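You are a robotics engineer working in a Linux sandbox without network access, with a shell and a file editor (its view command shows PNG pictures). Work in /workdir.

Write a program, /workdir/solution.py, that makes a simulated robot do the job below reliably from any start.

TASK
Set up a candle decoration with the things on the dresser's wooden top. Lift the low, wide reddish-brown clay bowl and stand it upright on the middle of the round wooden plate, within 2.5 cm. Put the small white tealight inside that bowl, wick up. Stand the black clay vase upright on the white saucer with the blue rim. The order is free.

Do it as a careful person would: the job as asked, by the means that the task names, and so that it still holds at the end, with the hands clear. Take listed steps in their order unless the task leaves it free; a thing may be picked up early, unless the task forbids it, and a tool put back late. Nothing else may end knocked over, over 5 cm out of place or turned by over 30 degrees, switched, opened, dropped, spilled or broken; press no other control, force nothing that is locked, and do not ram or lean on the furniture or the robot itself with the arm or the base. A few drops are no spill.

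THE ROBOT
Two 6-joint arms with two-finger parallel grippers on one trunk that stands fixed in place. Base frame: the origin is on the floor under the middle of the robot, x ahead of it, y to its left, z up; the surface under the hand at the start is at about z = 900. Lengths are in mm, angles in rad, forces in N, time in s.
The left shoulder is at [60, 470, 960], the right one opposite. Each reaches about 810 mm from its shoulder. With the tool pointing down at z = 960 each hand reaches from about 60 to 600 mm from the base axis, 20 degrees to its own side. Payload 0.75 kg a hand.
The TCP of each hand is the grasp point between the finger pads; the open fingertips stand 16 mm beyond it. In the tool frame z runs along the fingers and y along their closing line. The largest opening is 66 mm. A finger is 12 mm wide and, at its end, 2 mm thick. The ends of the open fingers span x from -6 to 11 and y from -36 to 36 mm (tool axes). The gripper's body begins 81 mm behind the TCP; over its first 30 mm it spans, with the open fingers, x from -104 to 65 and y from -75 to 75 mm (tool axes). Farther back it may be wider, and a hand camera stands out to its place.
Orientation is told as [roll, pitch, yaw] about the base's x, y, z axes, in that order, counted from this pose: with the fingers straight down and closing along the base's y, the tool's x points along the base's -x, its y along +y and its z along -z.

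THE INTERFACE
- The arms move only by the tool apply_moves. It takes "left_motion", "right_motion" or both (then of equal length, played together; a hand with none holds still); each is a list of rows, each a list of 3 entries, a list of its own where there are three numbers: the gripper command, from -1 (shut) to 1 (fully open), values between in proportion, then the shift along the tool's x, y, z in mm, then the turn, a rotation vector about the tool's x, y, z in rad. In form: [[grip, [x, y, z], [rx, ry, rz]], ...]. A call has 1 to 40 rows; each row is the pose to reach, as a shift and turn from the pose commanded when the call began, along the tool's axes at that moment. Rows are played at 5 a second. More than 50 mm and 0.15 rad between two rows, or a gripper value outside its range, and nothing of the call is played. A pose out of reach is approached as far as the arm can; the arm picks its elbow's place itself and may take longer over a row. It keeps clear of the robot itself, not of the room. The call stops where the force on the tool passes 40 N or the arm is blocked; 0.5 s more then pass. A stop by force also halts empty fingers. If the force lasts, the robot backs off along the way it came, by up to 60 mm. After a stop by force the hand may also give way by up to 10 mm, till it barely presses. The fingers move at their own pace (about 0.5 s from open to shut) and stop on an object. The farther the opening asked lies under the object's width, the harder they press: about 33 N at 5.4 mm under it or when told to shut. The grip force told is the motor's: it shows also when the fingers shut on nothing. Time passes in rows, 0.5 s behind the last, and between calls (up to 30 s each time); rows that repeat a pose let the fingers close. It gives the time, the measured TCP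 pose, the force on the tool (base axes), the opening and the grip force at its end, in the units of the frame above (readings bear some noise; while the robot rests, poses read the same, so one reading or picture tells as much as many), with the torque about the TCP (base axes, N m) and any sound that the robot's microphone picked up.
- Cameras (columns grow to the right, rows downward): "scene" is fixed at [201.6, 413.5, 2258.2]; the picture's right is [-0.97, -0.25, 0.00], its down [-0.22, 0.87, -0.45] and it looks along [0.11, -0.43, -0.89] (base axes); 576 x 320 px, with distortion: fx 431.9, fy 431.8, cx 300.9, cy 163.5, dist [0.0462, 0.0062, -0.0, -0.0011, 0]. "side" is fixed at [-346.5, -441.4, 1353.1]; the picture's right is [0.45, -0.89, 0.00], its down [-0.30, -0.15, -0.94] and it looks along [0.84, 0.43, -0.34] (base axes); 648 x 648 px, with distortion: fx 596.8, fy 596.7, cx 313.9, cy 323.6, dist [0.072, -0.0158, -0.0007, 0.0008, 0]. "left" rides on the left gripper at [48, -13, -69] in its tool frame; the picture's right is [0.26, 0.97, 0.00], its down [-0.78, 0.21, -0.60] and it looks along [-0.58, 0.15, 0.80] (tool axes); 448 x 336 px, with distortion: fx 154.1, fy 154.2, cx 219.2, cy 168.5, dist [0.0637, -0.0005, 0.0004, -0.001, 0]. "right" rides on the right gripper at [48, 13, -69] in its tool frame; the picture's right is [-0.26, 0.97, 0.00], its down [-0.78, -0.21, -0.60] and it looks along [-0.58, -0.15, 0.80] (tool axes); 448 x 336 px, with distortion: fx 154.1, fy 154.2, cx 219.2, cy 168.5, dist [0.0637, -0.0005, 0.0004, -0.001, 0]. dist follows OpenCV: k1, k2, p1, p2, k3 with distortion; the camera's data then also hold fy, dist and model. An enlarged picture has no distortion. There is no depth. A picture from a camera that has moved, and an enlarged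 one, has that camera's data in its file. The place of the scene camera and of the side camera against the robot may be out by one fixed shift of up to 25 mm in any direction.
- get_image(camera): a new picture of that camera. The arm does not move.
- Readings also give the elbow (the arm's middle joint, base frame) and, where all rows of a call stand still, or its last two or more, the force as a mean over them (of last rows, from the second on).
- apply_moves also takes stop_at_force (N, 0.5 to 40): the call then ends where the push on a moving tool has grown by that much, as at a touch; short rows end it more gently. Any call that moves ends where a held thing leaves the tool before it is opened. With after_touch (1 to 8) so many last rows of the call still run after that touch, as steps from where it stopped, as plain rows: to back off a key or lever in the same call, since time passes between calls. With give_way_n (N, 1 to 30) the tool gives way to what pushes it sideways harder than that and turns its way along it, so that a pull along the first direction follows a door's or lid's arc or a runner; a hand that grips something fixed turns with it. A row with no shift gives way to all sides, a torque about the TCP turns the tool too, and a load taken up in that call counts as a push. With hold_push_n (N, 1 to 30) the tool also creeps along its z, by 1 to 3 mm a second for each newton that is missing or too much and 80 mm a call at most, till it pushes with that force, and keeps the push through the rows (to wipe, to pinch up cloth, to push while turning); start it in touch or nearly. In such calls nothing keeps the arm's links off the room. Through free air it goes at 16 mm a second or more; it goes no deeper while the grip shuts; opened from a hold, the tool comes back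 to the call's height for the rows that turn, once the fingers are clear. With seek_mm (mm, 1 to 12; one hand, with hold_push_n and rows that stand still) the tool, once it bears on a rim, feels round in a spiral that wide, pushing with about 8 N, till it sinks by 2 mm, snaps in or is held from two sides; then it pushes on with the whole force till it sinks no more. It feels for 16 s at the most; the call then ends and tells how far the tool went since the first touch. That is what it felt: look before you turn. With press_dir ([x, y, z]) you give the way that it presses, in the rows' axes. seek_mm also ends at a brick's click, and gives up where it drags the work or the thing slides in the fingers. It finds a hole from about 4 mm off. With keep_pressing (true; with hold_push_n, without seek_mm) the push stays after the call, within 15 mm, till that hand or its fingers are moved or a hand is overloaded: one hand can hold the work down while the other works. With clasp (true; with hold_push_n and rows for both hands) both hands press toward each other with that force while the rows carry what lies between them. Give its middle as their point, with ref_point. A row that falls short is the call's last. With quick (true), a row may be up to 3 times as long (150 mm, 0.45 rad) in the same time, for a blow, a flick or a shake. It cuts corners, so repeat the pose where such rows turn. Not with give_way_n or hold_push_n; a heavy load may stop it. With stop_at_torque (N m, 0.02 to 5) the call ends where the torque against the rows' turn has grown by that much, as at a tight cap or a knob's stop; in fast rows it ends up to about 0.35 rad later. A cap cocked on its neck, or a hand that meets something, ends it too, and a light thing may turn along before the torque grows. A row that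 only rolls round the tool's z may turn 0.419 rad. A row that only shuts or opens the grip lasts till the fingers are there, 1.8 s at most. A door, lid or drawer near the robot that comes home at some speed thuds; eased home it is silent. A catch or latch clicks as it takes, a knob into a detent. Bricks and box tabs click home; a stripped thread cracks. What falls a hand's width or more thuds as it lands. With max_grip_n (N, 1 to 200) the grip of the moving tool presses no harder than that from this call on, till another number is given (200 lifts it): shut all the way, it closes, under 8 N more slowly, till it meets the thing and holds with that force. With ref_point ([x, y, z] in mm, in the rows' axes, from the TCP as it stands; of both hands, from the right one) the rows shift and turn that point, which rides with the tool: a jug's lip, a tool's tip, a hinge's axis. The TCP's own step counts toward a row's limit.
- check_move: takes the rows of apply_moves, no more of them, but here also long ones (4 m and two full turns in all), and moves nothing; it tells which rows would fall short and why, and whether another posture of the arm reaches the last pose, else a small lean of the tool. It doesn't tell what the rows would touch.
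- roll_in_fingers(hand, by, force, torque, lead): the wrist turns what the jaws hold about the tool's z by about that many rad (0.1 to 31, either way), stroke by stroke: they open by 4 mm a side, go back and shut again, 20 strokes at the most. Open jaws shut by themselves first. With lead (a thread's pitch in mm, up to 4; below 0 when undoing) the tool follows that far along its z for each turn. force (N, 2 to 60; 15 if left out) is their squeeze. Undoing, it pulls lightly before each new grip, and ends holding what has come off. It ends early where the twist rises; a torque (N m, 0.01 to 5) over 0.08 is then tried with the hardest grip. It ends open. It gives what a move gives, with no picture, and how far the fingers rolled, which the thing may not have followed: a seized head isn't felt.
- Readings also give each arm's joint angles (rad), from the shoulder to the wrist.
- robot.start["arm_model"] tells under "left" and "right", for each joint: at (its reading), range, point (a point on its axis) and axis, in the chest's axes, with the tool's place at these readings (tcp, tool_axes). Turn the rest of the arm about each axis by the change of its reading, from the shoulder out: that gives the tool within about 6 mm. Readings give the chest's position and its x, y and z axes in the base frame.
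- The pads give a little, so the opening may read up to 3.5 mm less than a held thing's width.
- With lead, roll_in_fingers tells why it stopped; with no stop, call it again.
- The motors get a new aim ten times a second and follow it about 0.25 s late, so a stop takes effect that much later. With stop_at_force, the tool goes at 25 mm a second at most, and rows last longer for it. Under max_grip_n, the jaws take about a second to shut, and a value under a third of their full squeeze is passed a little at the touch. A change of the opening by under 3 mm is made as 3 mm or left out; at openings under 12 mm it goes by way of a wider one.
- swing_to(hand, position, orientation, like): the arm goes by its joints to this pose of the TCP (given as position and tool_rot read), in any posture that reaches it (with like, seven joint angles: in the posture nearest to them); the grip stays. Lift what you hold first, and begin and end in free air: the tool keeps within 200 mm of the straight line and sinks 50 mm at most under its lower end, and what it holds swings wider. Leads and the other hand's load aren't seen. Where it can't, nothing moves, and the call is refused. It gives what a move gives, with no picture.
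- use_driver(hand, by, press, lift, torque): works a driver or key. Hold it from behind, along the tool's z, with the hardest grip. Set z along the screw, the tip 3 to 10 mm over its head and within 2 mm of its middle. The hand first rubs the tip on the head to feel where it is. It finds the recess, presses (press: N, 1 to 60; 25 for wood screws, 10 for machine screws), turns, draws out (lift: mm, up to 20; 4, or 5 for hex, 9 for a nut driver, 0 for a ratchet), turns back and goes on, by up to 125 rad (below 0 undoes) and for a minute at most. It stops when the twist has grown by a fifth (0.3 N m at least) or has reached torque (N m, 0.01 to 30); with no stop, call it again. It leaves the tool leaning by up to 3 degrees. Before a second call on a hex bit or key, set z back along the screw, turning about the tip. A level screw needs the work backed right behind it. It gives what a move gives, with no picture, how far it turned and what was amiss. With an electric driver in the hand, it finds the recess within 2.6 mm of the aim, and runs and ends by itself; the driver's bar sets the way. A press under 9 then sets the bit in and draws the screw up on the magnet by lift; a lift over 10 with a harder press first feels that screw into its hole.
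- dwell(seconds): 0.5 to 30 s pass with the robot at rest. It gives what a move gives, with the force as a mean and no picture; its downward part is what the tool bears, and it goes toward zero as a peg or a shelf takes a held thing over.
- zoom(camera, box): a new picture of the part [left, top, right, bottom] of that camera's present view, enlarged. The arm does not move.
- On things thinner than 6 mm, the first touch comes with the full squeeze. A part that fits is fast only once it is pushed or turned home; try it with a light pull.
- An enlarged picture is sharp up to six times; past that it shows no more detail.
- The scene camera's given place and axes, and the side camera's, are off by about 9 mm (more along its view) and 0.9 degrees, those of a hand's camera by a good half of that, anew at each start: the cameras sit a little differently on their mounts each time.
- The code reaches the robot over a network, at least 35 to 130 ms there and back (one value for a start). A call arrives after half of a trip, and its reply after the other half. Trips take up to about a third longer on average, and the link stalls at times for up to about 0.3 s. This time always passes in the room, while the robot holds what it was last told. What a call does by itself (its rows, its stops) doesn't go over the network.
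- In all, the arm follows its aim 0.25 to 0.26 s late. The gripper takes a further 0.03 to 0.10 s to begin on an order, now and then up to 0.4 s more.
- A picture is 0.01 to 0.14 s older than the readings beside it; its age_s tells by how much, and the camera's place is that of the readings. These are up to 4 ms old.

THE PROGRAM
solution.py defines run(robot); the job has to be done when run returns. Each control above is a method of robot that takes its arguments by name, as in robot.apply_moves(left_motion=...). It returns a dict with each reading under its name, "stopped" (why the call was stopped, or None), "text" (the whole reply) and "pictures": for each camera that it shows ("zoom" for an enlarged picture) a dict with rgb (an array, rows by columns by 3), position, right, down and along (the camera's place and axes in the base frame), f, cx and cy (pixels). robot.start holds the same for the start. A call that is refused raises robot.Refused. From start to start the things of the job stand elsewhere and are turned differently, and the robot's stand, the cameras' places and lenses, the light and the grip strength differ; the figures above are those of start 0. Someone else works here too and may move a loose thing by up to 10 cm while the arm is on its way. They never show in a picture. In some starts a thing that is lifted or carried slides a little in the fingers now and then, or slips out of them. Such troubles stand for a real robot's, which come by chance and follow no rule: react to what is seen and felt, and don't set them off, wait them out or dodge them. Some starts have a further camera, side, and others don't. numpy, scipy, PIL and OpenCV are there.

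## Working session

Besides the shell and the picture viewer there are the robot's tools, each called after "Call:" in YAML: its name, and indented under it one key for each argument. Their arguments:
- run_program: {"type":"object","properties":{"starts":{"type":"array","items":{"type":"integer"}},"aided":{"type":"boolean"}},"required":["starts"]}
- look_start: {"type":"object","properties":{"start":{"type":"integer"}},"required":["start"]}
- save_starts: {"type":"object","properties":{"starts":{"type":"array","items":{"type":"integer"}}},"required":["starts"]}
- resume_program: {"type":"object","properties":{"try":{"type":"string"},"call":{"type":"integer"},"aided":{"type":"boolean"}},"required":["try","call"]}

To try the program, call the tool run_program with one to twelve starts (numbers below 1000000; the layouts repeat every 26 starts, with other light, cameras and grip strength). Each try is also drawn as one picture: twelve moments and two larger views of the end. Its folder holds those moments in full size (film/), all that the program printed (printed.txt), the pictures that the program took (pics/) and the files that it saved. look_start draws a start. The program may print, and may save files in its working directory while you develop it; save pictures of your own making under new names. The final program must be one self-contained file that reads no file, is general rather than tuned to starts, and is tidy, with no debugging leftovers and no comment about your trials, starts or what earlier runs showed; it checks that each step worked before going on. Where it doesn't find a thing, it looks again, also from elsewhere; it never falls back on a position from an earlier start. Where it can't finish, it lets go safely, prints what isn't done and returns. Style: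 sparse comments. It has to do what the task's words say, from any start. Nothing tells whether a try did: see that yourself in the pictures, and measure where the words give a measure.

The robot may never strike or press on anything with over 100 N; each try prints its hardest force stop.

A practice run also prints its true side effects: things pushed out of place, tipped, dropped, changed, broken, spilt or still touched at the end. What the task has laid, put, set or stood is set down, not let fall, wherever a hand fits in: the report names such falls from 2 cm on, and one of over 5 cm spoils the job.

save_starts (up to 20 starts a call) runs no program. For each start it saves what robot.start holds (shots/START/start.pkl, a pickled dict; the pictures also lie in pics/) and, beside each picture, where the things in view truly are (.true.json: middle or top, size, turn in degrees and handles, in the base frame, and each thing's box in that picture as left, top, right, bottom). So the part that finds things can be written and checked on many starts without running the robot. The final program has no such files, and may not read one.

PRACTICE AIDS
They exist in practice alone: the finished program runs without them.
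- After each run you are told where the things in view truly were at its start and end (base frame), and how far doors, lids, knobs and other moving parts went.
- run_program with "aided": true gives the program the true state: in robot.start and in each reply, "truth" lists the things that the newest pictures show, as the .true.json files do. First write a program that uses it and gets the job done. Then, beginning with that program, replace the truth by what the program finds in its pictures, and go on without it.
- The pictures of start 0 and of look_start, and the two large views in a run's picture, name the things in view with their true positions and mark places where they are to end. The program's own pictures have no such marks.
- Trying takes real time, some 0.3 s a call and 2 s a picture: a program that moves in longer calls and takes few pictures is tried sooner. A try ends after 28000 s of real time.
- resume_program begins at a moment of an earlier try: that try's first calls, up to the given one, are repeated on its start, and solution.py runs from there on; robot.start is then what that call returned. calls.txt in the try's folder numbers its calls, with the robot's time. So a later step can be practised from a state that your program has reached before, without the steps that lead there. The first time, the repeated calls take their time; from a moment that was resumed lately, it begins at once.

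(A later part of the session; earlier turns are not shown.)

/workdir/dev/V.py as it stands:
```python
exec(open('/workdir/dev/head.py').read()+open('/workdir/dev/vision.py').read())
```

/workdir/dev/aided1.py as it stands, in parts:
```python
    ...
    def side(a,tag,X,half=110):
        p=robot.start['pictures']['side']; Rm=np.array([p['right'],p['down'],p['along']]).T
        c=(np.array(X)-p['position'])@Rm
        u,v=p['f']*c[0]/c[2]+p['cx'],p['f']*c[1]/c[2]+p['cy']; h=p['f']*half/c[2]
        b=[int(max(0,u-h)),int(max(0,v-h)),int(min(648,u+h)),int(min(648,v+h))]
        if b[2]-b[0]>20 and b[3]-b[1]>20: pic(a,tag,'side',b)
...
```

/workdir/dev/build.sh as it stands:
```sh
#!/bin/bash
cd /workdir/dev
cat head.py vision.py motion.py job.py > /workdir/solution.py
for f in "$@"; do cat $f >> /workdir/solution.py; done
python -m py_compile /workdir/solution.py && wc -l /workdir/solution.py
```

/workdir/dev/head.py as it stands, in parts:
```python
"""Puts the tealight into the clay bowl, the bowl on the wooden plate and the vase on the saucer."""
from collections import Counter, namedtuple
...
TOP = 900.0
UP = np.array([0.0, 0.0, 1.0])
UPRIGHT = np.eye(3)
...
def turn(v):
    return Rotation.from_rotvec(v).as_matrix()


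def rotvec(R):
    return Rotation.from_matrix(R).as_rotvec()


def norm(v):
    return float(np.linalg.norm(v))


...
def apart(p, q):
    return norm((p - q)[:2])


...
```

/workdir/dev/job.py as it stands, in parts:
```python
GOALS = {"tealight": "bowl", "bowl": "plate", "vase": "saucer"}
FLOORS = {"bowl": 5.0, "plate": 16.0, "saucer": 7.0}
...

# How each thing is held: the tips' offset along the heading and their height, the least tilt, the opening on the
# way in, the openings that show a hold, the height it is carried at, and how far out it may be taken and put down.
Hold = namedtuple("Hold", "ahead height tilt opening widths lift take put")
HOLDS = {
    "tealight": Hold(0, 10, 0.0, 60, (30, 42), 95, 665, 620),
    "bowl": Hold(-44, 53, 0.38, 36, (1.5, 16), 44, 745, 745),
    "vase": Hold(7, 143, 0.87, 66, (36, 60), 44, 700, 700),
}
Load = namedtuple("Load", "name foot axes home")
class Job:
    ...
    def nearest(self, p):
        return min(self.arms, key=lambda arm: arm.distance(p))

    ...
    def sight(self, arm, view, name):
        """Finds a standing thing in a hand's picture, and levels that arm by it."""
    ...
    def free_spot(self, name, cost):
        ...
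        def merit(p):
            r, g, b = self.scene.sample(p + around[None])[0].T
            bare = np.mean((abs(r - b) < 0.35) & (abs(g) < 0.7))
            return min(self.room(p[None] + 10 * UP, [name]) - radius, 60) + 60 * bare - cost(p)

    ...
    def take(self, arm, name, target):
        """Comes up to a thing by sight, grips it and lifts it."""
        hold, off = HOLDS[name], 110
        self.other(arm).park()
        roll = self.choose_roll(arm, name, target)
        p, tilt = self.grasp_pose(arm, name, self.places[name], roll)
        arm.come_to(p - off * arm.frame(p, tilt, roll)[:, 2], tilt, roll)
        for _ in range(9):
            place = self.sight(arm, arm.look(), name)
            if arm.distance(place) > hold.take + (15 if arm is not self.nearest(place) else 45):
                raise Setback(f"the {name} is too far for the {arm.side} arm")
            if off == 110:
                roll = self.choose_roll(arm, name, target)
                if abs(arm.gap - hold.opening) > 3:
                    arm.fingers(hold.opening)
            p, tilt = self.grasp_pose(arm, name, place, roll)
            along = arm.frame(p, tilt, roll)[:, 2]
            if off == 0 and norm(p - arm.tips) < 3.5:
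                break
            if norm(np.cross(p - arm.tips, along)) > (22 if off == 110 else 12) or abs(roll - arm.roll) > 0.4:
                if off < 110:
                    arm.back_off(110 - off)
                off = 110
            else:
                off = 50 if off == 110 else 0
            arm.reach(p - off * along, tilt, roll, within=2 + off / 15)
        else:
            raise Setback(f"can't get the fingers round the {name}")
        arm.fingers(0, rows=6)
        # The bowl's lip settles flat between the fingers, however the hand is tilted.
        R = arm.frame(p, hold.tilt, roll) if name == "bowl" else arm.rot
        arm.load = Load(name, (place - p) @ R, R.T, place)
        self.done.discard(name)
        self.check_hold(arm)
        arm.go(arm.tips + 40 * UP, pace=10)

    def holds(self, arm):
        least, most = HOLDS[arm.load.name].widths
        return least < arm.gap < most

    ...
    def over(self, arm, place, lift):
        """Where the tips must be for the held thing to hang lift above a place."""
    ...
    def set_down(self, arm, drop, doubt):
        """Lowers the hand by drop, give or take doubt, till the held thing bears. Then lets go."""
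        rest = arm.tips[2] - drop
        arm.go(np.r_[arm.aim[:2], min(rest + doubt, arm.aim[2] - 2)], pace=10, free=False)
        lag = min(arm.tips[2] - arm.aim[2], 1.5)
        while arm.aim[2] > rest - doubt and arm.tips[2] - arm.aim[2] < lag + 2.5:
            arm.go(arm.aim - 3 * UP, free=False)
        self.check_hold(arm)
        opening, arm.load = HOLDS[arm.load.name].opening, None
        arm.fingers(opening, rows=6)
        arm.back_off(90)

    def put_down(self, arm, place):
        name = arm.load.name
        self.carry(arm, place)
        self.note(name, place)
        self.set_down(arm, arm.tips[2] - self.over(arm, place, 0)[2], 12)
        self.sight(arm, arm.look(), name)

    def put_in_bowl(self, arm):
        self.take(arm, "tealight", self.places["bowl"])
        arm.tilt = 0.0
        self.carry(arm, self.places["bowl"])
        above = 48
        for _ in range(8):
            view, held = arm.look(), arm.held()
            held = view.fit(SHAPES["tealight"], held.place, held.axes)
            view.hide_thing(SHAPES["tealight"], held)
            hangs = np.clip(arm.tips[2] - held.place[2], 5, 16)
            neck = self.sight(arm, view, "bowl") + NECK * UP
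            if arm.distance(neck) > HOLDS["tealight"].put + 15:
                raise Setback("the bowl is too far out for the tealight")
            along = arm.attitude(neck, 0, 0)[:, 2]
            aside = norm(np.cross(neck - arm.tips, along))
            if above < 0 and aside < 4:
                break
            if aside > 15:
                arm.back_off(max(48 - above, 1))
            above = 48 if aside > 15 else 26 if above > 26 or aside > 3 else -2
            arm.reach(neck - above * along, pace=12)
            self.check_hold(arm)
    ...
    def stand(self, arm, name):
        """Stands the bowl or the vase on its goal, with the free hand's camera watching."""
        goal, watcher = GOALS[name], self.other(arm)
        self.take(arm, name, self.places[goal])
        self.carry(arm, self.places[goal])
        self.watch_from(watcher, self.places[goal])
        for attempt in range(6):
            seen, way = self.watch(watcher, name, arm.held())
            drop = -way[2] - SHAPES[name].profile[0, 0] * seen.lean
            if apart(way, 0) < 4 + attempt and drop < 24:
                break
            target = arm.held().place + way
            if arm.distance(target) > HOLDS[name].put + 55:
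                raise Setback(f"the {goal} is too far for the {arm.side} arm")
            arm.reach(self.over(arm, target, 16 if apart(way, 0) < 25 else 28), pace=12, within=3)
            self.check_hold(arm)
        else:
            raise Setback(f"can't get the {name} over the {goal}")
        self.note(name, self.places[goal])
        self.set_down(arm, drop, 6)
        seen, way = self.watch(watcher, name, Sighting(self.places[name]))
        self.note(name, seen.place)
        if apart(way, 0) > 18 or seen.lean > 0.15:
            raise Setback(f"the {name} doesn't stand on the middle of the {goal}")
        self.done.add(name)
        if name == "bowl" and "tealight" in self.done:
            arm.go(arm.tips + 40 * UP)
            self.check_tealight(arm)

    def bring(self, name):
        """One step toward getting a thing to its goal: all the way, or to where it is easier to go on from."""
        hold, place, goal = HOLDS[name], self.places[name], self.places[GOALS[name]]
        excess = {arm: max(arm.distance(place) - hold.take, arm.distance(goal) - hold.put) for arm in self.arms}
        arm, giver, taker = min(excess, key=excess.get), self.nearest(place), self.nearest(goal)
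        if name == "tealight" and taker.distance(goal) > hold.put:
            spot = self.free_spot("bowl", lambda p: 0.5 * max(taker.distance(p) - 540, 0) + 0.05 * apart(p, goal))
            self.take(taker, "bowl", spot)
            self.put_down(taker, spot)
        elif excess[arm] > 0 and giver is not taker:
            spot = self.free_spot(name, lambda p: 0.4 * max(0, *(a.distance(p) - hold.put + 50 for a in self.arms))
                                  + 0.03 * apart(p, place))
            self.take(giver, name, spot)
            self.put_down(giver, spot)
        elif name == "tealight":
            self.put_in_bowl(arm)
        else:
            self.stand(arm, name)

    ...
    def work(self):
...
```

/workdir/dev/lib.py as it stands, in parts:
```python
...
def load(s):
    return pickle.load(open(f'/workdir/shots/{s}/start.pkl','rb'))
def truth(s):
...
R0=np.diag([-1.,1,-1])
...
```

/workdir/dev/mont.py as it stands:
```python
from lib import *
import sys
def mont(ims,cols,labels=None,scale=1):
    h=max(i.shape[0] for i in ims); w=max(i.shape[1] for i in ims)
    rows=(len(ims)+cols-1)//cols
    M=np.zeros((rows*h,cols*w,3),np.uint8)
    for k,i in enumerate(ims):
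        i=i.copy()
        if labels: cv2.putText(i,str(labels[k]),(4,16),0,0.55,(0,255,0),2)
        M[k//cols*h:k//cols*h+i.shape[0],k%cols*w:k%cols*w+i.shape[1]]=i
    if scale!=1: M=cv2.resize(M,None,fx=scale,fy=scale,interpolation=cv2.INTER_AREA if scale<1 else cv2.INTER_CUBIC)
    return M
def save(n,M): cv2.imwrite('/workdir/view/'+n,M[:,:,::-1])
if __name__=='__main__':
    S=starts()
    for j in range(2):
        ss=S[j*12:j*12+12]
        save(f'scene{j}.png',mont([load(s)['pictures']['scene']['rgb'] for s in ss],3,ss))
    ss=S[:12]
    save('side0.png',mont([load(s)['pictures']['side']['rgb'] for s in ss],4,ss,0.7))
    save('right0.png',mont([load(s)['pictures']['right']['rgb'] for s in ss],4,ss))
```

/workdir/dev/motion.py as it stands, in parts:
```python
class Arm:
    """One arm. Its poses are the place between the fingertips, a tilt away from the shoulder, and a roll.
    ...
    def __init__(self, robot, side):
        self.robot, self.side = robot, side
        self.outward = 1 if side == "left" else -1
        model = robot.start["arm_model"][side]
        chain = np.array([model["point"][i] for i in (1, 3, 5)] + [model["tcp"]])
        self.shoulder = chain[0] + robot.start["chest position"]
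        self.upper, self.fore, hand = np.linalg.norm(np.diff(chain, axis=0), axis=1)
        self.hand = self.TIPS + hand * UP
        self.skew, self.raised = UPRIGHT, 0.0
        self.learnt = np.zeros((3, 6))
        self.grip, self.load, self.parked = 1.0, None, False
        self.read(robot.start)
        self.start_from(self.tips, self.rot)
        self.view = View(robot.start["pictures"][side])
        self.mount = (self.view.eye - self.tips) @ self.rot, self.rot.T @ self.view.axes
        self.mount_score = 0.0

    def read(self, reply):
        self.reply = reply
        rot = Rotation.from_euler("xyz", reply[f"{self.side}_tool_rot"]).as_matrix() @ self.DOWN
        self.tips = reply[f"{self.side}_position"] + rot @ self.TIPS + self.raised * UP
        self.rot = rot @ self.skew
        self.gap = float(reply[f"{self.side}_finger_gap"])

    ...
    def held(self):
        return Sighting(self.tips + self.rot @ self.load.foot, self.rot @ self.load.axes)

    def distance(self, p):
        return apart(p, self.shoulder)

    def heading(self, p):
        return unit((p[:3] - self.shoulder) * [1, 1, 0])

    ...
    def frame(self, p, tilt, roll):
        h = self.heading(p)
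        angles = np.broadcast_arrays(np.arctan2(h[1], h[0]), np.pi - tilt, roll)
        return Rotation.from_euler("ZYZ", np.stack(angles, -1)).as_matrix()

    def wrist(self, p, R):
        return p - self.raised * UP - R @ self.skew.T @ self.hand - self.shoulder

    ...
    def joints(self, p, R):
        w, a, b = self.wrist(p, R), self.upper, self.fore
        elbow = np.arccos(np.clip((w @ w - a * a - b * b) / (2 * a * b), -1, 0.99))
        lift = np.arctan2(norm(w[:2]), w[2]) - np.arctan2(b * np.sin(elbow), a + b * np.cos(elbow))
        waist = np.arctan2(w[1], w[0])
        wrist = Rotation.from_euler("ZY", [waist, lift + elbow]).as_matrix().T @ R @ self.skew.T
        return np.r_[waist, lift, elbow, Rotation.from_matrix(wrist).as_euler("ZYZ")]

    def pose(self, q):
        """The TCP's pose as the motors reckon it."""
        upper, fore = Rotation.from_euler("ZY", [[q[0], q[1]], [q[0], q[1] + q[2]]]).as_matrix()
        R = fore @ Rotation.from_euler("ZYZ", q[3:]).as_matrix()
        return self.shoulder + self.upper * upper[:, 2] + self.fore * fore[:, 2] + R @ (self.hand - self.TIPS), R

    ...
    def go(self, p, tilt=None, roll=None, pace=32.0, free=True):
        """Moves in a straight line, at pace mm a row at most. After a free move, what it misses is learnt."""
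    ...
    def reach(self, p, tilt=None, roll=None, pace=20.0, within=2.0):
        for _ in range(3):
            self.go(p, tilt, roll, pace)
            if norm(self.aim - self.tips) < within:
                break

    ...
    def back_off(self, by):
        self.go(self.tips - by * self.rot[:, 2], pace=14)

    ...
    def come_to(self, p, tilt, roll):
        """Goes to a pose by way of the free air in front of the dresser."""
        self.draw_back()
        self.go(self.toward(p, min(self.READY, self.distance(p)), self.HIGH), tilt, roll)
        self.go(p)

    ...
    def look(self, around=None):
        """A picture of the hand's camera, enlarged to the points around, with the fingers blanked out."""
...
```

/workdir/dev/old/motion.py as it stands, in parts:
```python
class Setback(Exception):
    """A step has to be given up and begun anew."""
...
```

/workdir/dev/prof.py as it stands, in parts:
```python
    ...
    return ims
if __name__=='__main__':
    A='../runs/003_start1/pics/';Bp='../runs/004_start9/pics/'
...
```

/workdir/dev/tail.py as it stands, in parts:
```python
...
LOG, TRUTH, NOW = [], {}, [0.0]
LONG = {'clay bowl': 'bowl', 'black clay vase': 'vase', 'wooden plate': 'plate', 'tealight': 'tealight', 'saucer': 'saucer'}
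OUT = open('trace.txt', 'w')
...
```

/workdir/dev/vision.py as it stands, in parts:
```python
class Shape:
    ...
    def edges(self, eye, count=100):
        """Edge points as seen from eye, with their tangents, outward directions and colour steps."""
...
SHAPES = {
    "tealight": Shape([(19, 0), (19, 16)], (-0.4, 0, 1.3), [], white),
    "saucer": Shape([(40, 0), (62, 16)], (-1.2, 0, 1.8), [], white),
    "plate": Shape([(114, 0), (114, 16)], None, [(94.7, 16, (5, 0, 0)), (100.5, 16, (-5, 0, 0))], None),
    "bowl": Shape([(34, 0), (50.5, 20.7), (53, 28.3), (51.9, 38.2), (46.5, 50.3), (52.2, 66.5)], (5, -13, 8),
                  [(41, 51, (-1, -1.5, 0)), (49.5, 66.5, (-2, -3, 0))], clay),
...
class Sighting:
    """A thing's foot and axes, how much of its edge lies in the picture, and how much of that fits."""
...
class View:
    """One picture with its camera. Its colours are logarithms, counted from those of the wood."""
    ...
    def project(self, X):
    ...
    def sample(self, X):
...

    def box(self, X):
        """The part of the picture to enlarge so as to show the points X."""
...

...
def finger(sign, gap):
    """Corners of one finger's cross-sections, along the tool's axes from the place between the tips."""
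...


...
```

```bash
cd /workdir/dev && cat > mock.py <<'EOF'
import sys
from lib import load, truth
exec(''.join(open('/workdir/dev/%s.py'%n).read() for n in ('head','vision','motion','job')))
np.set_printoptions(precision=0,suppress=True,linewidth=220)
N={'tealight':'tealight','saucer':'saucer','plate':'wooden plate','bowl':'clay bowl','vase':'black clay vase'}
WID={'tealight':36,'bowl':4,'vase':50}
Arm.lead=lambda s,p,w:np.zeros(6)
Arm.calibrate=lambda s,v:setattr(s,'mount_score',1.)
class Mock:
    class Refused(Exception): pass
    def __init__(s,k,mover=None):
        s.start=load(k); T=truth(k); s.P={n:np.r_[T[v]['centre'][:2],TOP].astype(float) for n,v in N.items()}; s.P0={n:p.copy() for n,p in s.P.items()}
        s.clutter=[(t['name'][:6],np.array(t['centre'],float)) for t in T['_all'] if t['name'] not in N.values() and 900<t['centre'][2]<1050 and 'coin' not in t['name'] and 'knob' not in t['name']]
        s.pose={h:(np.array(s.start[h+'_position'],float),Rotation.from_euler('xyz',s.start[h+'_tool_rot']).as_matrix()@Arm.DOWN) for h in ('left','right')}
        s.gap={'left':66.,'right':66.}; s.held={}; s.t=0; s.worst={}; s.steps=[]; s.mover=mover; s.meas=dict(s.pose); s.pts={}; s.pics=0
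    def low(s,k,v):
        if v<s.worst.get(k,(1e9,))[0]: s.worst[k]=(v,s.steps[-1] if s.steps else '')
    def floor(s,n,p): return TOP+sum(FLOORS[b] for b in FLOORS if b!=n and apart(p,s.P[b])<SHAPES[b].radius-10)
    def reply(s):
        r=dict(stopped=None,text='',time=s.t)
        for h,(p,R) in s.meas.items(): r.update({h+'_position':p.tolist(),h+'_tool_rot':Rotation.from_matrix(R@Arm.DOWN).as_euler('xyz').tolist(),h+'_finger_gap':s.gap[h]})
        return r
    def step(s,h,p,R,g):
        arm=s.job.arms[h=='right']; tips=p+R@Arm.TIPS; want=33*(g+1)
        if s.mover and apart(tips,s.P[s.mover[0]])<s.mover[2] and tips[2]<s.P[s.mover[0]][2]+HOLDS.get(s.mover[0],HOLDS['bowl']).height+120: s.P[s.mover[0]]=s.P[s.mover[0]]+np.r_[s.mover[1],0]; s.mover=None
        if h in s.held and want>WID[s.held[h][0]]+2:
            n=s.held.pop(h)[0]; f=s.floor(n,s.P[n]); s.low('-drop',f-s.P[n][2]); s.P[n][2]=f; s.A.pop(n)
        if h not in s.held:
            for n,ho in HOLDS.items():
                if want<WID[n]<=s.gap[h] and norm(s.P[n]+ho.ahead*arm.heading(s.P[n])+ho.height*UP-tips)<7:
                    Rn=arm.frame(tips,ho.tilt,arm.roll) if n=='bowl' else R
                    s.held[h]=(n,(s.P[n]-tips)@Rn,Rn.T,'tealight' in s.job.done and n=='bowl')
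        s.gap[h]=max(want,WID[s.held[h][0]]) if h in s.held else want
        if h in s.held:
            n,f,A,inb=s.held[h]; q=tips+R@f; s.A[n]=R@A; lean=norm(s.A[n][:2,2]); s.low('-lean'+n[0],-np.degrees(np.arcsin(lean)))
            up=max(0,s.floor(n,q)+SHAPES[n].profile[0,0]*lean-q[2]); s.low('-press',-up); p=p+up*UP; tips=tips+up*UP; s.P[n]=q+up*UP
            if inb: s.P['tealight']=s.P[n]+5*UP
        s.meas[h]=(p,R)
        fingers=np.r_[finger(1,s.gap[h]),finger(-1,s.gap[h])]
        blocks=[np.mgrid[-33:28:30,-80:81:20,-127:-96:30],np.mgrid[-108:63:13,-25:26:25,-127:-96:30],np.mgrid[42:63:20,-25:26:25,-96:-75:20],np.mgrid[-38:33:35,-35:36:35,-245:-135:25]]
        X=tips+np.concatenate([fingers.reshape(-1,3)]+[b.reshape(3,-1).T for b in blocks])@R.T
        sk,ra=arm.skew,arm.raised; arm.skew,arm.raised=UPRIGHT,0; q=arm.joints(tips,R); s.low('-wrist',-norm(arm.wrist(tips,R))); arm.skew,arm.raised=sk,ra
        s.low('pitch',np.degrees(q[4])); s.low('-q6',-abs(np.degrees(q[5]))); s.low('-elbow',-np.degrees(q[2]))
        fore=turn(q[0]*UP)@[np.sin(q[1]+q[2]),0,np.cos(q[1]+q[2])]; F=tips-R@arm.hand-np.outer(range(0,300,25),fore)
        X=np.r_[X,F-35*UP,F+35*UP]; s.pts[h]=X
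        for n,c in s.P.items():
            if n in s.busy: continue
            x,y,z=(X-c).T; sh=SHAPES[n]; s.low(n[0],np.maximum(np.hypot(x,y)-np.interp(z,*sh.profile.T[::-1]),z-sh.height).min())
            if h in s.held and n in('vase','bowl') and s.held[h][0]!='tealight': s.low('load',apart(c,s.P[s.held[h][0]])-sh.radius-SHAPES[s.held[h][0]].radius)
        for n,c in s.clutter:
            half={'radio':(65,130,96)}.get(n,(50,50,c[2]-TOP)); s.low('clut',(abs(X-c)-half).max(1).min())
        s.low('cab',np.maximum(455-X[:,0],1290-X[:,2]).min())
        if len(s.pts)==2: s.low('arms',np.linalg.norm(s.pts['left'][::3,None]-s.pts['right'][::3],axis=2).min())
    def apply_moves(s,**kw):
        (k,rows),=kw.items(); h=k[:-7]; p0,R0=s.pose[h]; assert len(rows)<=40
        for g,d,w in rows:
            p,R=p0+R0@d,R0@turn(w); assert norm(p-s.pose[h][0])<50 and norm(rotvec(R.T@s.pose[h][1]))<.15
            s.pose[h]=p,R; s.step(h,p,R,g); s.t+=.2
        s.t+=.65; return s.reply()
    def swing_to(s,hand,position,orientation): s.pose[hand]=s.meas[hand]=(np.array(position),Arm.DOWN); s.t+=.8; return s.reply()
    def get_image(s,camera): s.pics+=1; return dict(pictures={camera:s.start['pictures'][camera]})
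    def zoom(s,camera,box):
        s.pics+=1; p=dict(s.start['pictures'][camera]); k=p['rgb'].shape[1]/(box[2]-box[0]); p.update(f=p['f']*k,fy=p['f']*k,cx=(p['cx']-box[0])*k,cy=(p['cy']-box[1])*k); return dict(pictures=dict(zoom=p))
def find(v,shape,near,span=(40,40,40),axes=None,**k):
    n=([m for m in SHAPES if SHAPES[m] is shape]+['tealight'])[0]; p=M.P[n].copy(); A=M.A.get(n,UPRIGHT)
    if np.ndim(span)==2: span=(40,40,40)
    if (abs(p-near)[:2]>np.array(span[:2])+5).any(): return Sighting(near,UPRIGHT,1,0)
    X=shape.edges((v.eye-p)@A)[0]@A.T+p; sh=np.isfinite(v.sample(X[None])[0,:,0]).mean()
    if v.eye[2]<2000: M.low('shown'+n[0],100*sh)
    return Sighting(p+(v.eye[2]>2000)*(np.array([14,-22,0])+M.job.scene_shift),A,sh,1.)
View.find=View.fit=find
def wrap(name):
    old=getattr(Job,name)
    def new(j,arm,*a):
        n=a[0] if a and isinstance(a[0],str) else 'tealight' if name=='put_in_bowl' else arm.load.name
        M.steps.append('%s-%s%s'%(name[:5],arm.side[0],n[0])); M.busy={n}|({GOALS[n]} if name in('stand','put_in_bowl') or M.steps[-2:-1] and M.steps[-2][:5] in('stand','put_i') else set())|({'tealight'} if n=='bowl' else set()); return old(j,arm,*a)
    setattr(Job,name,new)
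for n in('take','stand','put_in_bowl','put_down'): wrap(n)
def trial(k,mover=None):
    global M
    M=Mock(k,mover); M.A={}; M.busy=set(); M.job=Job(M); M.job.work()
    err=[round(apart(M.P[a],M.P[b])) for a,b in GOALS.items()]
    lim={'t':20,'s':20,'p':20,'b':20,'v':25,'load':20,'clut':25,'cab':25,'arms':90,'pitch':15,'-wrist':-597,'-drop':-19,'-press':-7,'-leanb':-15,'-leant':-20,'-leanv':-3,'-q6':-150,'-elbow':-150}
    print(k,len(M.job.done),err,'%ds %dp'%(M.t,M.pics),' '.join(x for x in M.steps if x[:4]!='take'),'|',' '.join('%s=%d(%s)'%(a,*b) for a,b in M.worst.items() if b[0]<lim.get(a,60)))
if __name__=='__main__':
    for k in [int(a) for a in sys.argv[1:]] or [k for k in range(26) if k!=18]: trial(k)
EOF
time python mock.py
```

```text
0 3 [0, 0, 0] 253s 36p put_d-rt put_d-rt put_d-rt put_i-lt stand-rb stand-rv | cab=-44(take-rv) -leant=-22(take-lt) shownv=52(take-rv)
1 3 [0, 1, 0] 141s 23p put_i-lt stand-lb stand-rv | cab=-4(take-lb) shownv=54(take-rv)
2 3 [0, 1, 0] 143s 24p put_i-lt stand-lb stand-rv | cab=-28(take-rv) shownv=51(take-rv)
3 3 [0, 2, 0] 184s 27p put_i-lt put_d-lb stand-rb stand-rv | cab=-44(take-rv) shownv=54(take-rv)
4 3 [0, 2, 0] 142s 23p put_i-lt stand-lb stand-rv | cab=-17(take-rv) shownv=54(take-rv)
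5 3 [0, 0, 0] 188s 28p put_d-rt put_i-lt stand-rb stand-rv | p=14(put_d-rt) cab=-8(take-rb) -leant=-20(take-lt) shownv=54(take-rv)
6 3 [0, 0, 0] 145s 23p put_i-lt stand-rb stand-rv | cab=19(take-rb) shownv=53(take-rv)
7 3 [0, 1, 0] 143s 23p put_i-lt stand-lb stand-rv | cab=-6(take-rv) shownv=54(take-rv)
8 3 [0, 0, 0] 150s 23p put_i-lt stand-rb stand-rv | -wrist=-600() cab=-41(take-rb) shownv=52(take-rv)
9 3 [0, 0, 0] 141s 24p put_i-rt stand-rb stand-rv | v=22(take-rb) cab=-6(take-rb) shownv=54(take-rv)
10 3 [0, 0, 0] 189s 28p put_d-rt put_i-lt stand-rb stand-rv | cab=9(take-rb) shownv=52(take-rv)
11 3 [0, 0, 0] 146s 23p put_i-lt stand-rb stand-rv | cab=-36(take-rb) shownv=52(take-rv) -leant=-23(take-lt)
12 3 [0, 1, 0] 140s 24p put_i-lt stand-lb stand-rv | cab=-16(take-lb) shownv=49(take-rv)
13 3 [0, 0, 0] 149s 24p put_i-lt stand-rb stand-rv | -wrist=-604() cab=16(take-rb) shownv=52(take-rv)
14 3 [0, 2, 0] 138s 23p put_i-lt stand-lb stand-rv | cab=18(take-lb) shownv=53(take-rv)
15 3 [0, 2, 0] 144s 23p put_i-lt stand-lb stand-rv | cab=-40(take-rv) shownv=54(take-rv)
16 3 [0, 0, 0] 141s 23p put_i-rt stand-rb stand-rv | shownv=54(take-rv) -leant=-21(take-rt)
17 3 [0, 2, 0] 184s 28p put_i-lt put_d-lb stand-rb stand-rv | cab=-37(take-rv) shownv=54(take-rv)
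19 3 [0, 0, 0] 147s 23p put_i-lt stand-rb stand-rv | cab=-29(take-rb) shownv=53(take-rv)
20 3 [0, 0, 0] 151s 24p put_i-lt stand-rb stand-rv | cab=8(take-rb) -leanb=-15(take-rb) shownv=54(take-rv)
21 3 [0, 0, 0] 181s 28p put_i-lt put_d-lb stand-rb stand-rv | cab=-20(take-rv) shownv=52(take-rv)
22 3 [0, 1, 0] 141s 24p put_i-lt stand-lb stand-rv | cab=-2(take-rv) shownv=53(take-rv)
23 3 [0, 0, 0] 151s 23p put_i-lt stand-rb stand-rv | cab=-8(take-rb) shownv=52(take-rv)
24 3 [0, 1, 0] 139s 23p put_i-lt stand-lb stand-rv | cab=-2(take-rv) shownv=52(take-rv)
25 3 [0, 1, 0] 138s 23p put_i-lt stand-lb stand-rv | cab=-4(take-rv) shownv=54(take-rv)
real	0m23.515s
user	0m22.585s
sys	0m0.460s
```

```bash
cd /workdir/dev && cat > t1.py <<'EOF'
from hv import *
ims=[]
for s in (0,13):
    d=load(s); T=truth(s); dr=[t['centre'] for t in T['_all'] if 'drawer' in t['name']]; tum=[t['centre'] for t in T['_all'] if 'tumbler' in t['name']]
    print(s,dr,tum,[ (t['name'],t.get('handles') or t.get('handle')) for t in T['_all'] if 'door' in t['name']])
    ims.append(d['pictures']['side']['rgb']); ims.append(cv2.resize(d['pictures']['scene']['rgb'],None,fx=2,fy=2,interpolation=cv2.INTER_CUBIC))
M=np.zeros((1296,1800,3),np.uint8)
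for k in range(2):
    M[648*k:648*k+ims[2*k].shape[0],:ims[2*k].shape[1]]=ims[2*k]; M[648*k:648*k+640,648:]=ims[2*k+1]
save('a.png',M)
import json
print([ {k:v for k,v in t.items()} for t in json.load(open('/workdir/shots/0/pics/'+[f for f in os.listdir('/workdir/shots/0/pics') if 'side.true' in f][0]))['things'] if 'door' in t['name'] or 'dresser' in t['name']])
EOF
python t1.py | cut -c1-1500
```

```text
0 [] [[606.0, 474.0, 1359.0], [608.0, 567.0, 1359.0], [608.0, 661.0, 1359.0]] []
13 [[447.0, -60.0, 747.0]] [] []
[]
```

View /workdir/view/a.png

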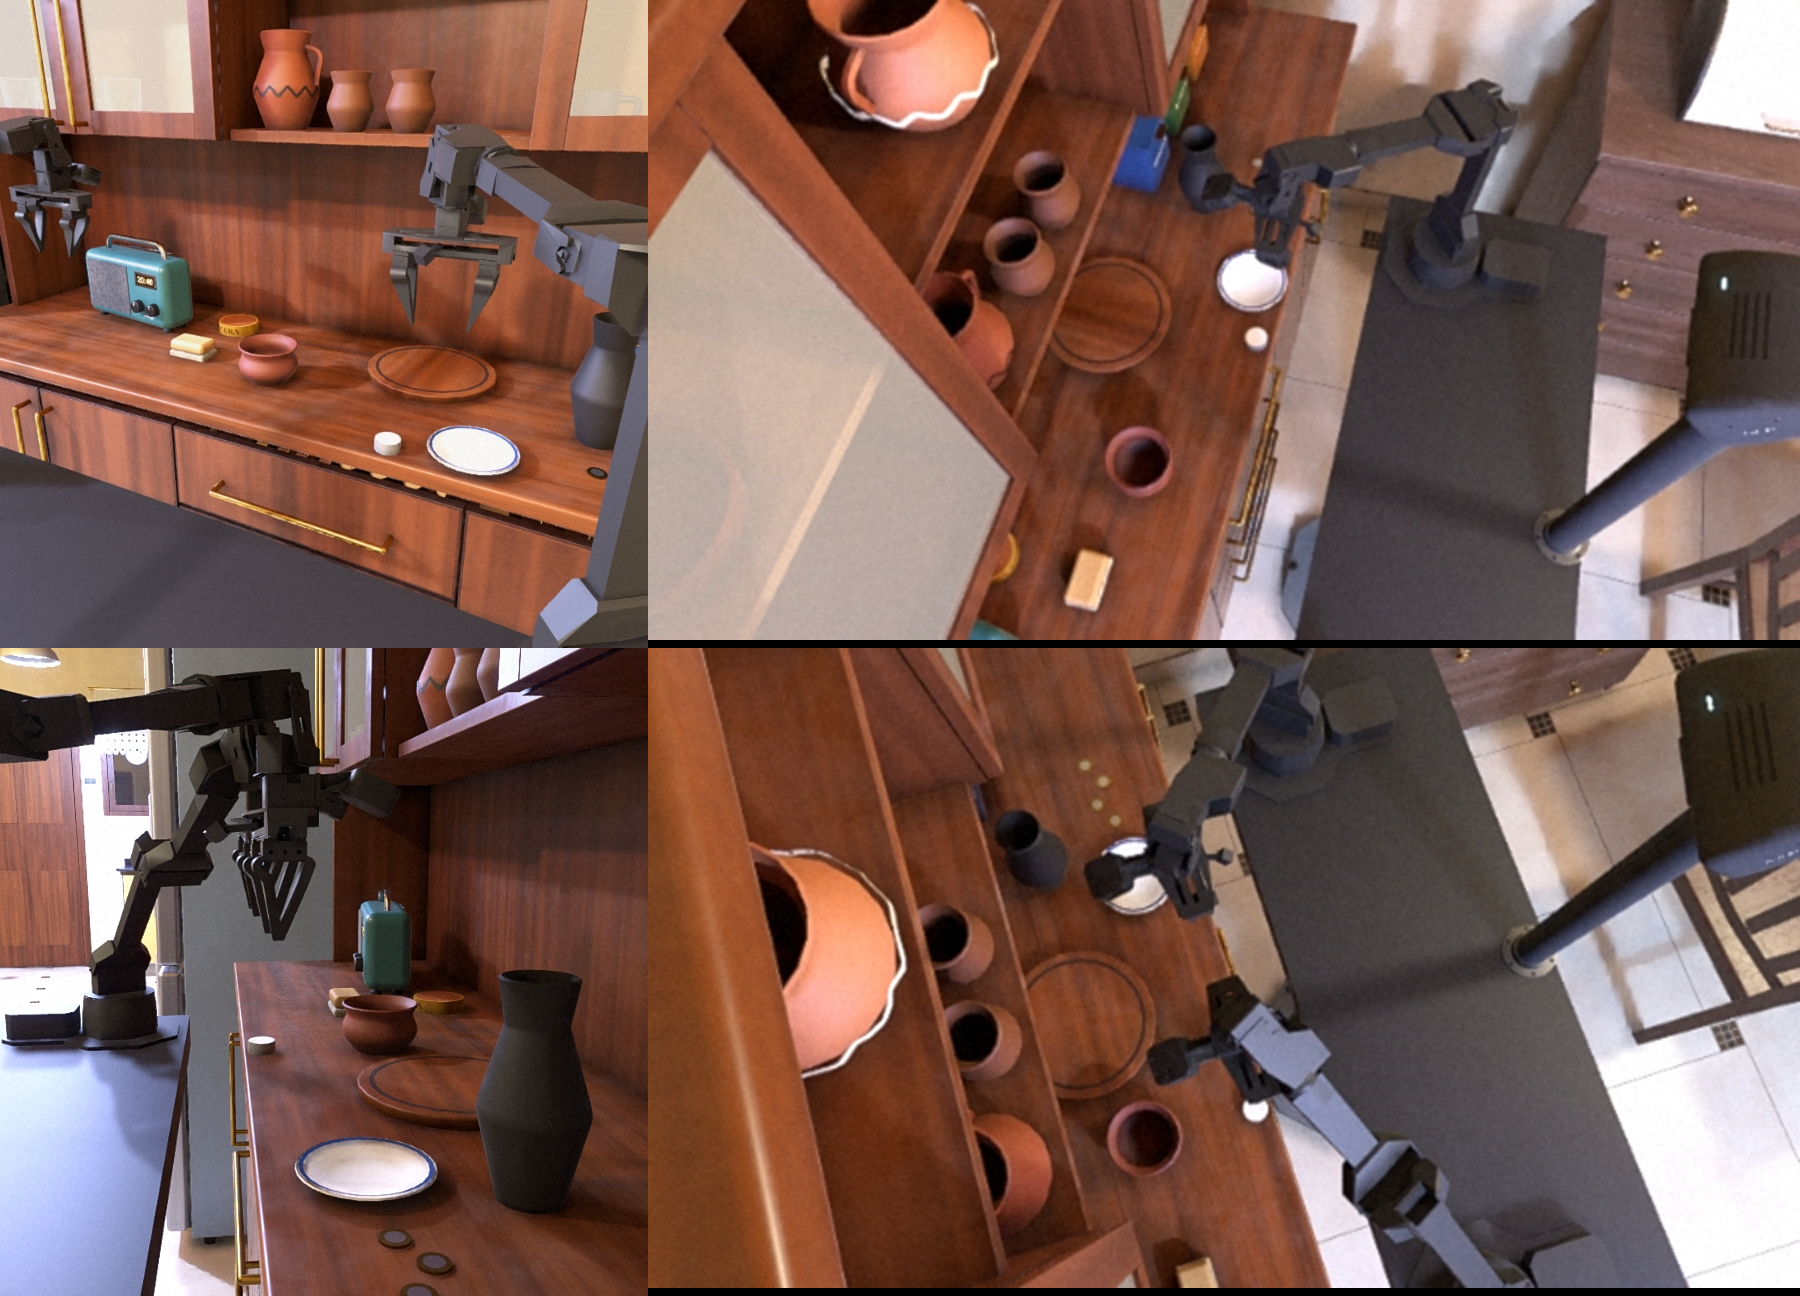

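```bash
cd /workdir/dev && cat > t1.py <<'EOF'
from hv import *
from scipy.optimize import least_squares as ls
def corr(s,cam):
    v=View(load(s)['pictures'][cam]); T=truth(s); d=[]
    for n in SHAPES:
        t=np.r_[T[N[n]]['centre'][:2],TOP]; r=v.find(SHAPES[n],t,(60,60,0),rise=1,lean=.01)
        if r.score>.5: d.append(r.place-t)
    if cam=='scene': v.eye=v.eye-np.median(d,0)
    return v
a,b=corr(0,'side'),corr(0,'scene')
r=ls(lambda X:np.r_[a.project(X)-(532,149),b.project(X)-(258.5,60)],[500,-300,1290.]); print(r.x,r.fun)
def at(v,uv,z): return ls(lambda X:v.project(np.r_[X,z])-uv,[500,0.]).x
for z in (1290,1310): print(z,'shelf0',at(b,(242,60),z),at(b,(184,208),z),'side',at(a,(232,139),z))
c=corr(13,'scene')
for z in (1290,1310): print(z,'13',at(c,(176,63.5),z),at(c,(162,70),z),at(c,(219,290),z), 'front',at(c,(310,220),900))
print(at(b,(290,260),900))
s=corr(13,'side')
for x in (420,440,460,480): print(x,ls(lambda X:s.project(np.r_[x,X])-(372,109),[300,1290.]).x, ls(lambda X:s.project(np.r_[x,X])-(320,114),[600,1290.]).x)
print(load(0)['arm_model']['right']['point'],load(0)['arm_model']['right']['tcp'],load(0)['arm_model']['right']['range'])
EOF
python t1.py
```

```text
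[ 514.65 -322.43 1298.26] [-1.02  0.74  0.14 -2.97]
1290 shelf0 [ 559.94 -307.01] [557.52 152.66] side [741.72 301.67]
1310 shelf0 [ 552.48 -291.59] [550.11 158.58] side [396.8   66.15]
1290 13 [ 462.06 -321.05] [ 496.17 -315.57] [508.37 187.58] front [269.46  88.71]
1310 13 [ 459.08 -310.53] [ 492.45 -305.18] [504.39 187.11] front [269.46  88.71]
[315.19 119.66]
420 [-140.54 1272.4 ] [ 247.91 1300.56]
440 [ -42.28 1281.52] [ 395.12 1313.23]
460 [  55.97 1290.64] [ 542.33 1325.9 ]
480 [ 154.23 1299.77] [ 689.54 1338.57]
[[60.0, -470.0, -48.0], [60.0, -470.0, 0.0], [60.0, -470.0, 0.0], [96.7, -441.3, 302.3], [251.2, -320.2, 340.3], [328.5, -259.6, 359.4], [327.8, -260.3, 254.6]] [327.3, -260.9, 159.6] [[-3.05433, 3.05433], [-1.81514, 1.22173], [0.0, 0.0], [0.03491, 3.10669], [-3.05433, 3.05433], [-1.8326, 2.19911], [-3.05433, 3.05433]]
```

```bash
cd /workdir/dev && python - <<'EOF'
s=open('job.py').read()
def rep(a,b):
    global s
    assert s.count(a)==1,(s.count(a),a); s=s.replace(a,b)
rep('''# How each thing is held: the tips' offset along the heading and their height, the least tilt, the opening on the
# way in, the openings that show a hold, the height it is carried at, and how far out it may be taken and put down.
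Hold = namedtuple("Hold", "ahead height tilt opening widths lift take put")
HOLDS = {
    "tealight": Hold(0, 10, 0.0, 60, (30, 42), 95, 665, 620),
    "bowl": Hold(-44, 53, 0.38, 36, (1.5, 16), 44, 745, 745),
    "vase": Hold(7, 143, 0.87, 66, (36, 60), 44, 700, 700),
}''','''# How each thing is held: the tips' offset along the heading and their height, the least tilt, how much flatter
# than that the hand comes in, the stops and the opening on the way in, the openings that show a hold, the height
# it is carried at, and how far from the shoulder it may be taken and put down.
Hold = namedtuple("Hold", "ahead height tilt slant stops opening widths lift take put")
HOLDS = {
    "tealight": Hold(0, 10, 0.0, 0.0, (110, 50, 0), 60, (30, 42), 95, 645, 605),
    "bowl": Hold(-44, 53, 0.38, 0.0, (105, 45, 0), 36, (1.5, 16), 44, 745, 745),
    "vase": Hold(7, 143, 0.87, 0.38, (145, 95, 50, 0), 66, (36, 60), 40, 700, 700),
}''')
rep('''        hold, off = HOLDS[name], 110
''','''        hold, stop = HOLDS[name], 0
''')
rep('''        arm.come_to(p - off * arm.frame(p, tilt, roll)[:, 2], tilt, roll)
        for _ in range(9):
            place = self.sight(arm, arm.look(), name)
            if arm.distance(place) > hold.take + (15 if arm is not self.nearest(place) else 45):
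                raise Setback(f"the {name} is too far for the {arm.side} arm")
            if off == 110:
''','''        along = arm.frame(p, tilt + hold.slant, roll)[:, 2]
        arm.come_to(p - hold.stops[0] * along, tilt, roll)
        for _ in range(11):
            place = self.sight(arm, arm.look(), name)
            self.check_reach(arm, name, hold.take)
            if stop == 0:
''')
rep('''            along = arm.frame(p, tilt, roll)[:, 2]
            if off == 0 and norm(p - arm.tips) < 3.5:
                break
            if norm(np.cross(p - arm.tips, along)) > (22 if off == 110 else 12) or abs(roll - arm.roll) > 0.4:
                if off < 110:
                    arm.back_off(110 - off)
                off = 110
            else:
                off = 50 if off == 110 else 0
            arm.reach(p - off * along, tilt, roll, within=2 + off / 15)
''','''            if hold.stops[stop] == 0 and norm(p - arm.tips) < 3.5:
                break
            back, along = arm.tips - (hold.stops[0] - hold.stops[stop]) * along, arm.frame(p, tilt + hold.slant, roll)[:, 2]
            if norm(p - hold.stops[stop] * along - arm.tips) < 9 + hold.stops[stop] / 6 and abs(roll - arm.roll) < 0.4:
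                stop = min(stop + 1, len(hold.stops) - 1)
            elif stop:
                arm.go(back, pace=14)
                stop = 0
            arm.reach(p - hold.stops[stop] * along, tilt, roll, within=2 + hold.stops[stop] / 15)
''')
rep('''    def holds(self, arm):''','''    def check_reach(self, arm, name, limit):
        place = self.places[name]
        if arm.distance(place) > limit + (55 if arm is self.nearest(place) else 20):
            raise Setback(f"the {name} is too far for the {arm.side} arm")

    def holds(self, arm):''')
rep('''            if arm.distance(neck) > HOLDS["tealight"].put + 15:
                raise Setback("the bowl is too far out for the tealight")
''','''            self.check_reach(arm, "bowl", HOLDS["tealight"].put - 10)
''')
rep('''            target = arm.held().place + way
            if arm.distance(target) > HOLDS[name].put + 55:
                raise Setback(f"the {goal} is too far for the {arm.side} arm")
            arm.reach(self.over(arm, target, 16''','''            self.check_reach(arm, goal, HOLDS[name].put + 10)
            arm.reach(self.over(arm, arm.held().place + way, 16''')
rep("taker.distance(goal) > hold.put:","taker.distance(goal) > hold.put + 25:")
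rep("lambda p: 0.4 * max(0, *(a.distance(p) - hold.put + 50 for a in self.arms))","lambda p: max(0, *(a.distance(p) - hold.put + 30 for a in self.arms))")
rep("        arm.back_off(90)","        arm.back_off(80)")
rep("        arm.go(arm.tips + 40 * UP, pace=10)","        arm.go(arm.tips + 38 * UP, pace=10)")
open('job.py','w').write(s)
s=open('motion.py').read()
rep("-245:-135:25]]","-215:-135:25]]")
open('motion.py','w').write(s)
s=open('mock.py').read()
rep("np.mgrid[-38:33:35,-35:36:35,-245:-135:25]]","np.mgrid[-38:33:35,-30:31:30,-200:-135:20],np.mgrid[-110:-60:25,-21:22:21,-145:-100:20]]")
rep("np.maximum(455-X[:,0],1290-X[:,2]).min()","np.maximum(s.cab+40*((X[:,1]>-300)&(X[:,1]<170))-X[:,0],1295-X[:,2]).min()")
rep("        s.pose={","        s.cab=[t['centre'][0]-97 for t in T['_all'] if t['name']=='radio'] or [t['centre'][0]+18 for t in T['_all'] if 'drawer' in t['name']] or [465]; s.cab=min(515,max(465,s.cab[0]))\n        s.pose={")
rep("'cab':25","'cab':45")
open('mock.py','w').write(s)
EOF
python mock.py
```

```text
0 3 [0, 0, 0] 191s 28p put_d-rt put_i-lt stand-rb stand-rv | cab=26(take-rb) shownv=52(take-rv)
1 3 [0, 1, 0] 141s 24p put_i-lt stand-lb stand-rv | cab=34(take-rv) shownv=54(take-rv)
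2 3 [0, 1, 0] 143s 24p put_i-lt stand-lb stand-rv | cab=26(take-lb) shownv=51(take-rv)
3 3 [0, 2, 0] 184s 28p put_i-lt put_d-lb stand-rb stand-rv | cab=21(take-rv) shownv=54(take-rv)
4 3 [0, 2, 0] 142s 24p put_i-lt stand-lb stand-rv | cab=22(take-rv) shownv=54(take-rv)
5 3 [0, 0, 0] 188s 28p put_d-rt put_i-lt stand-rb stand-rv | cab=32(take-rb) shownv=54(take-rv)
6 3 [0, 0, 0] 145s 24p put_i-lt stand-rb stand-rv | cab=36(take-rv) shownv=53(take-rv)
7 3 [0, 1, 0] 143s 24p put_i-lt stand-lb stand-rv | cab=33(take-rv) shownv=54(take-rv)
8 3 [0, 0, 0] 151s 24p put_i-lt stand-rb stand-rv | -wrist=-600() cab=13(take-rv) shownv=52(take-rv)
9 3 [0, 0, 0] 141s 24p put_i-rt stand-rb stand-rv | v=22(take-rb) cab=33(take-rb) shownv=54(take-rv)
10 3 [0, 0, 0] 188s 28p put_d-rt put_i-lt stand-rb stand-rv | cab=36(take-rv) shownv=52(take-rv)
11 3 [0, 0, 0] 182s 28p put_d-rt put_i-lt stand-rb stand-rv | b=11(put_d-rt) cab=13(take-rv) shownv=52(take-rv)
12 3 [0, 1, 0] 139s 24p put_i-lt stand-lb stand-rv | cab=24(take-rv) shownv=49(take-rv)
13 3 [0, 0, 0] 148s 24p put_i-lt stand-rb stand-rv | -wrist=-604() cab=36(take-rv) shownv=52(take-rv)
14 3 [0, 2, 0] 138s 24p put_i-lt stand-lb stand-rv | cab=34(take-lb) shownv=53(take-rv)
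15 3 [0, 2, 0] 144s 24p put_i-lt stand-lb stand-rv | cab=11(take-rv) shownv=54(take-rv)
16 3 [0, 0, 0] 183s 28p put_d-rt put_i-lt stand-rb stand-rv | b=5(put_d-rt) cab=35(take-rb) shownv=54(take-rv)
17 3 [0, 2, 0] 183s 28p put_i-lt put_d-lb stand-rb stand-rv | cab=35(take-lb) shownv=54(take-rv)
19 3 [0, 0, 0] 147s 24p put_i-lt stand-rb stand-rv | cab=14(take-rv) shownv=53(take-rv)
20 3 [0, 0, 0] 150s 24p put_i-lt stand-rb stand-rv | cab=35(take-rv) -leanb=-15(take-rb) shownv=54(take-rv)
21 3 [0, 0, 0] 180s 28p put_i-lt put_d-lb stand-rb stand-rv | cab=36(take-rv) shownv=52(take-rv)
22 3 [0, 1, 0] 141s 24p put_i-lt stand-lb stand-rv | cab=34(take-lb) shownv=53(take-rv)
23 3 [0, 0, 0] 152s 24p put_i-lt stand-rb stand-rv | cab=33(take-rb) shownv=52(take-rv)
24 3 [0, 1, 0] 140s 24p put_i-lt stand-lb stand-rv | cab=35(take-rv) shownv=52(take-rv)
25 3 [0, 1, 0] 139s 24p put_i-lt stand-lb stand-rv | cab=35(take-rv) shownv=54(take-rv)
```

```bash
cd /workdir/dev && sed -i 's/a.distance(p) - hold.put + 30 for a/a.distance(p) - hold.take + 50 for a/; s/return min(self.room(p\[None\] + 10 \* UP, \[name\]) - radius, 60) + 60 \* bare/return 2 * min(self.room(p[None] + 10 * UP, [name]) - radius, 60) + 80 * bare/' job.py && python mock.py 0 5 11 16 3 17 21 && ./build.sh tail.py
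```

```text
0 3 [0, 0, 0] 187s 28p put_d-rt put_i-lt stand-rb stand-rv | cab=26(take-rb) shownv=52(take-rv)
5 3 [0, 0, 0] 187s 28p put_d-rt put_i-lt stand-rb stand-rv | cab=32(take-rb) shownv=54(take-rv)
11 3 [0, 0, 0] 183s 28p put_d-rt put_i-lt stand-rb stand-rv | cab=13(take-rv) shownv=52(take-rv)
16 3 [0, 0, 0] 183s 28p put_d-rt put_i-lt stand-rb stand-rv | b=6(put_d-rt) cab=35(take-rb) shownv=54(take-rv)
3 3 [0, 2, 0] 184s 28p put_i-lt put_d-lb stand-rb stand-rv | cab=21(take-rv) shownv=54(take-rv)
17 3 [0, 2, 0] 183s 28p put_i-lt put_d-lb stand-rb stand-rv | cab=35(take-lb) shownv=54(take-rv)
21 3 [0, 0, 0] 180s 28p put_i-lt put_d-lb stand-rb stand-rv | cab=36(take-rv) shownv=52(take-rv)
937 /workdir/solution.py
```

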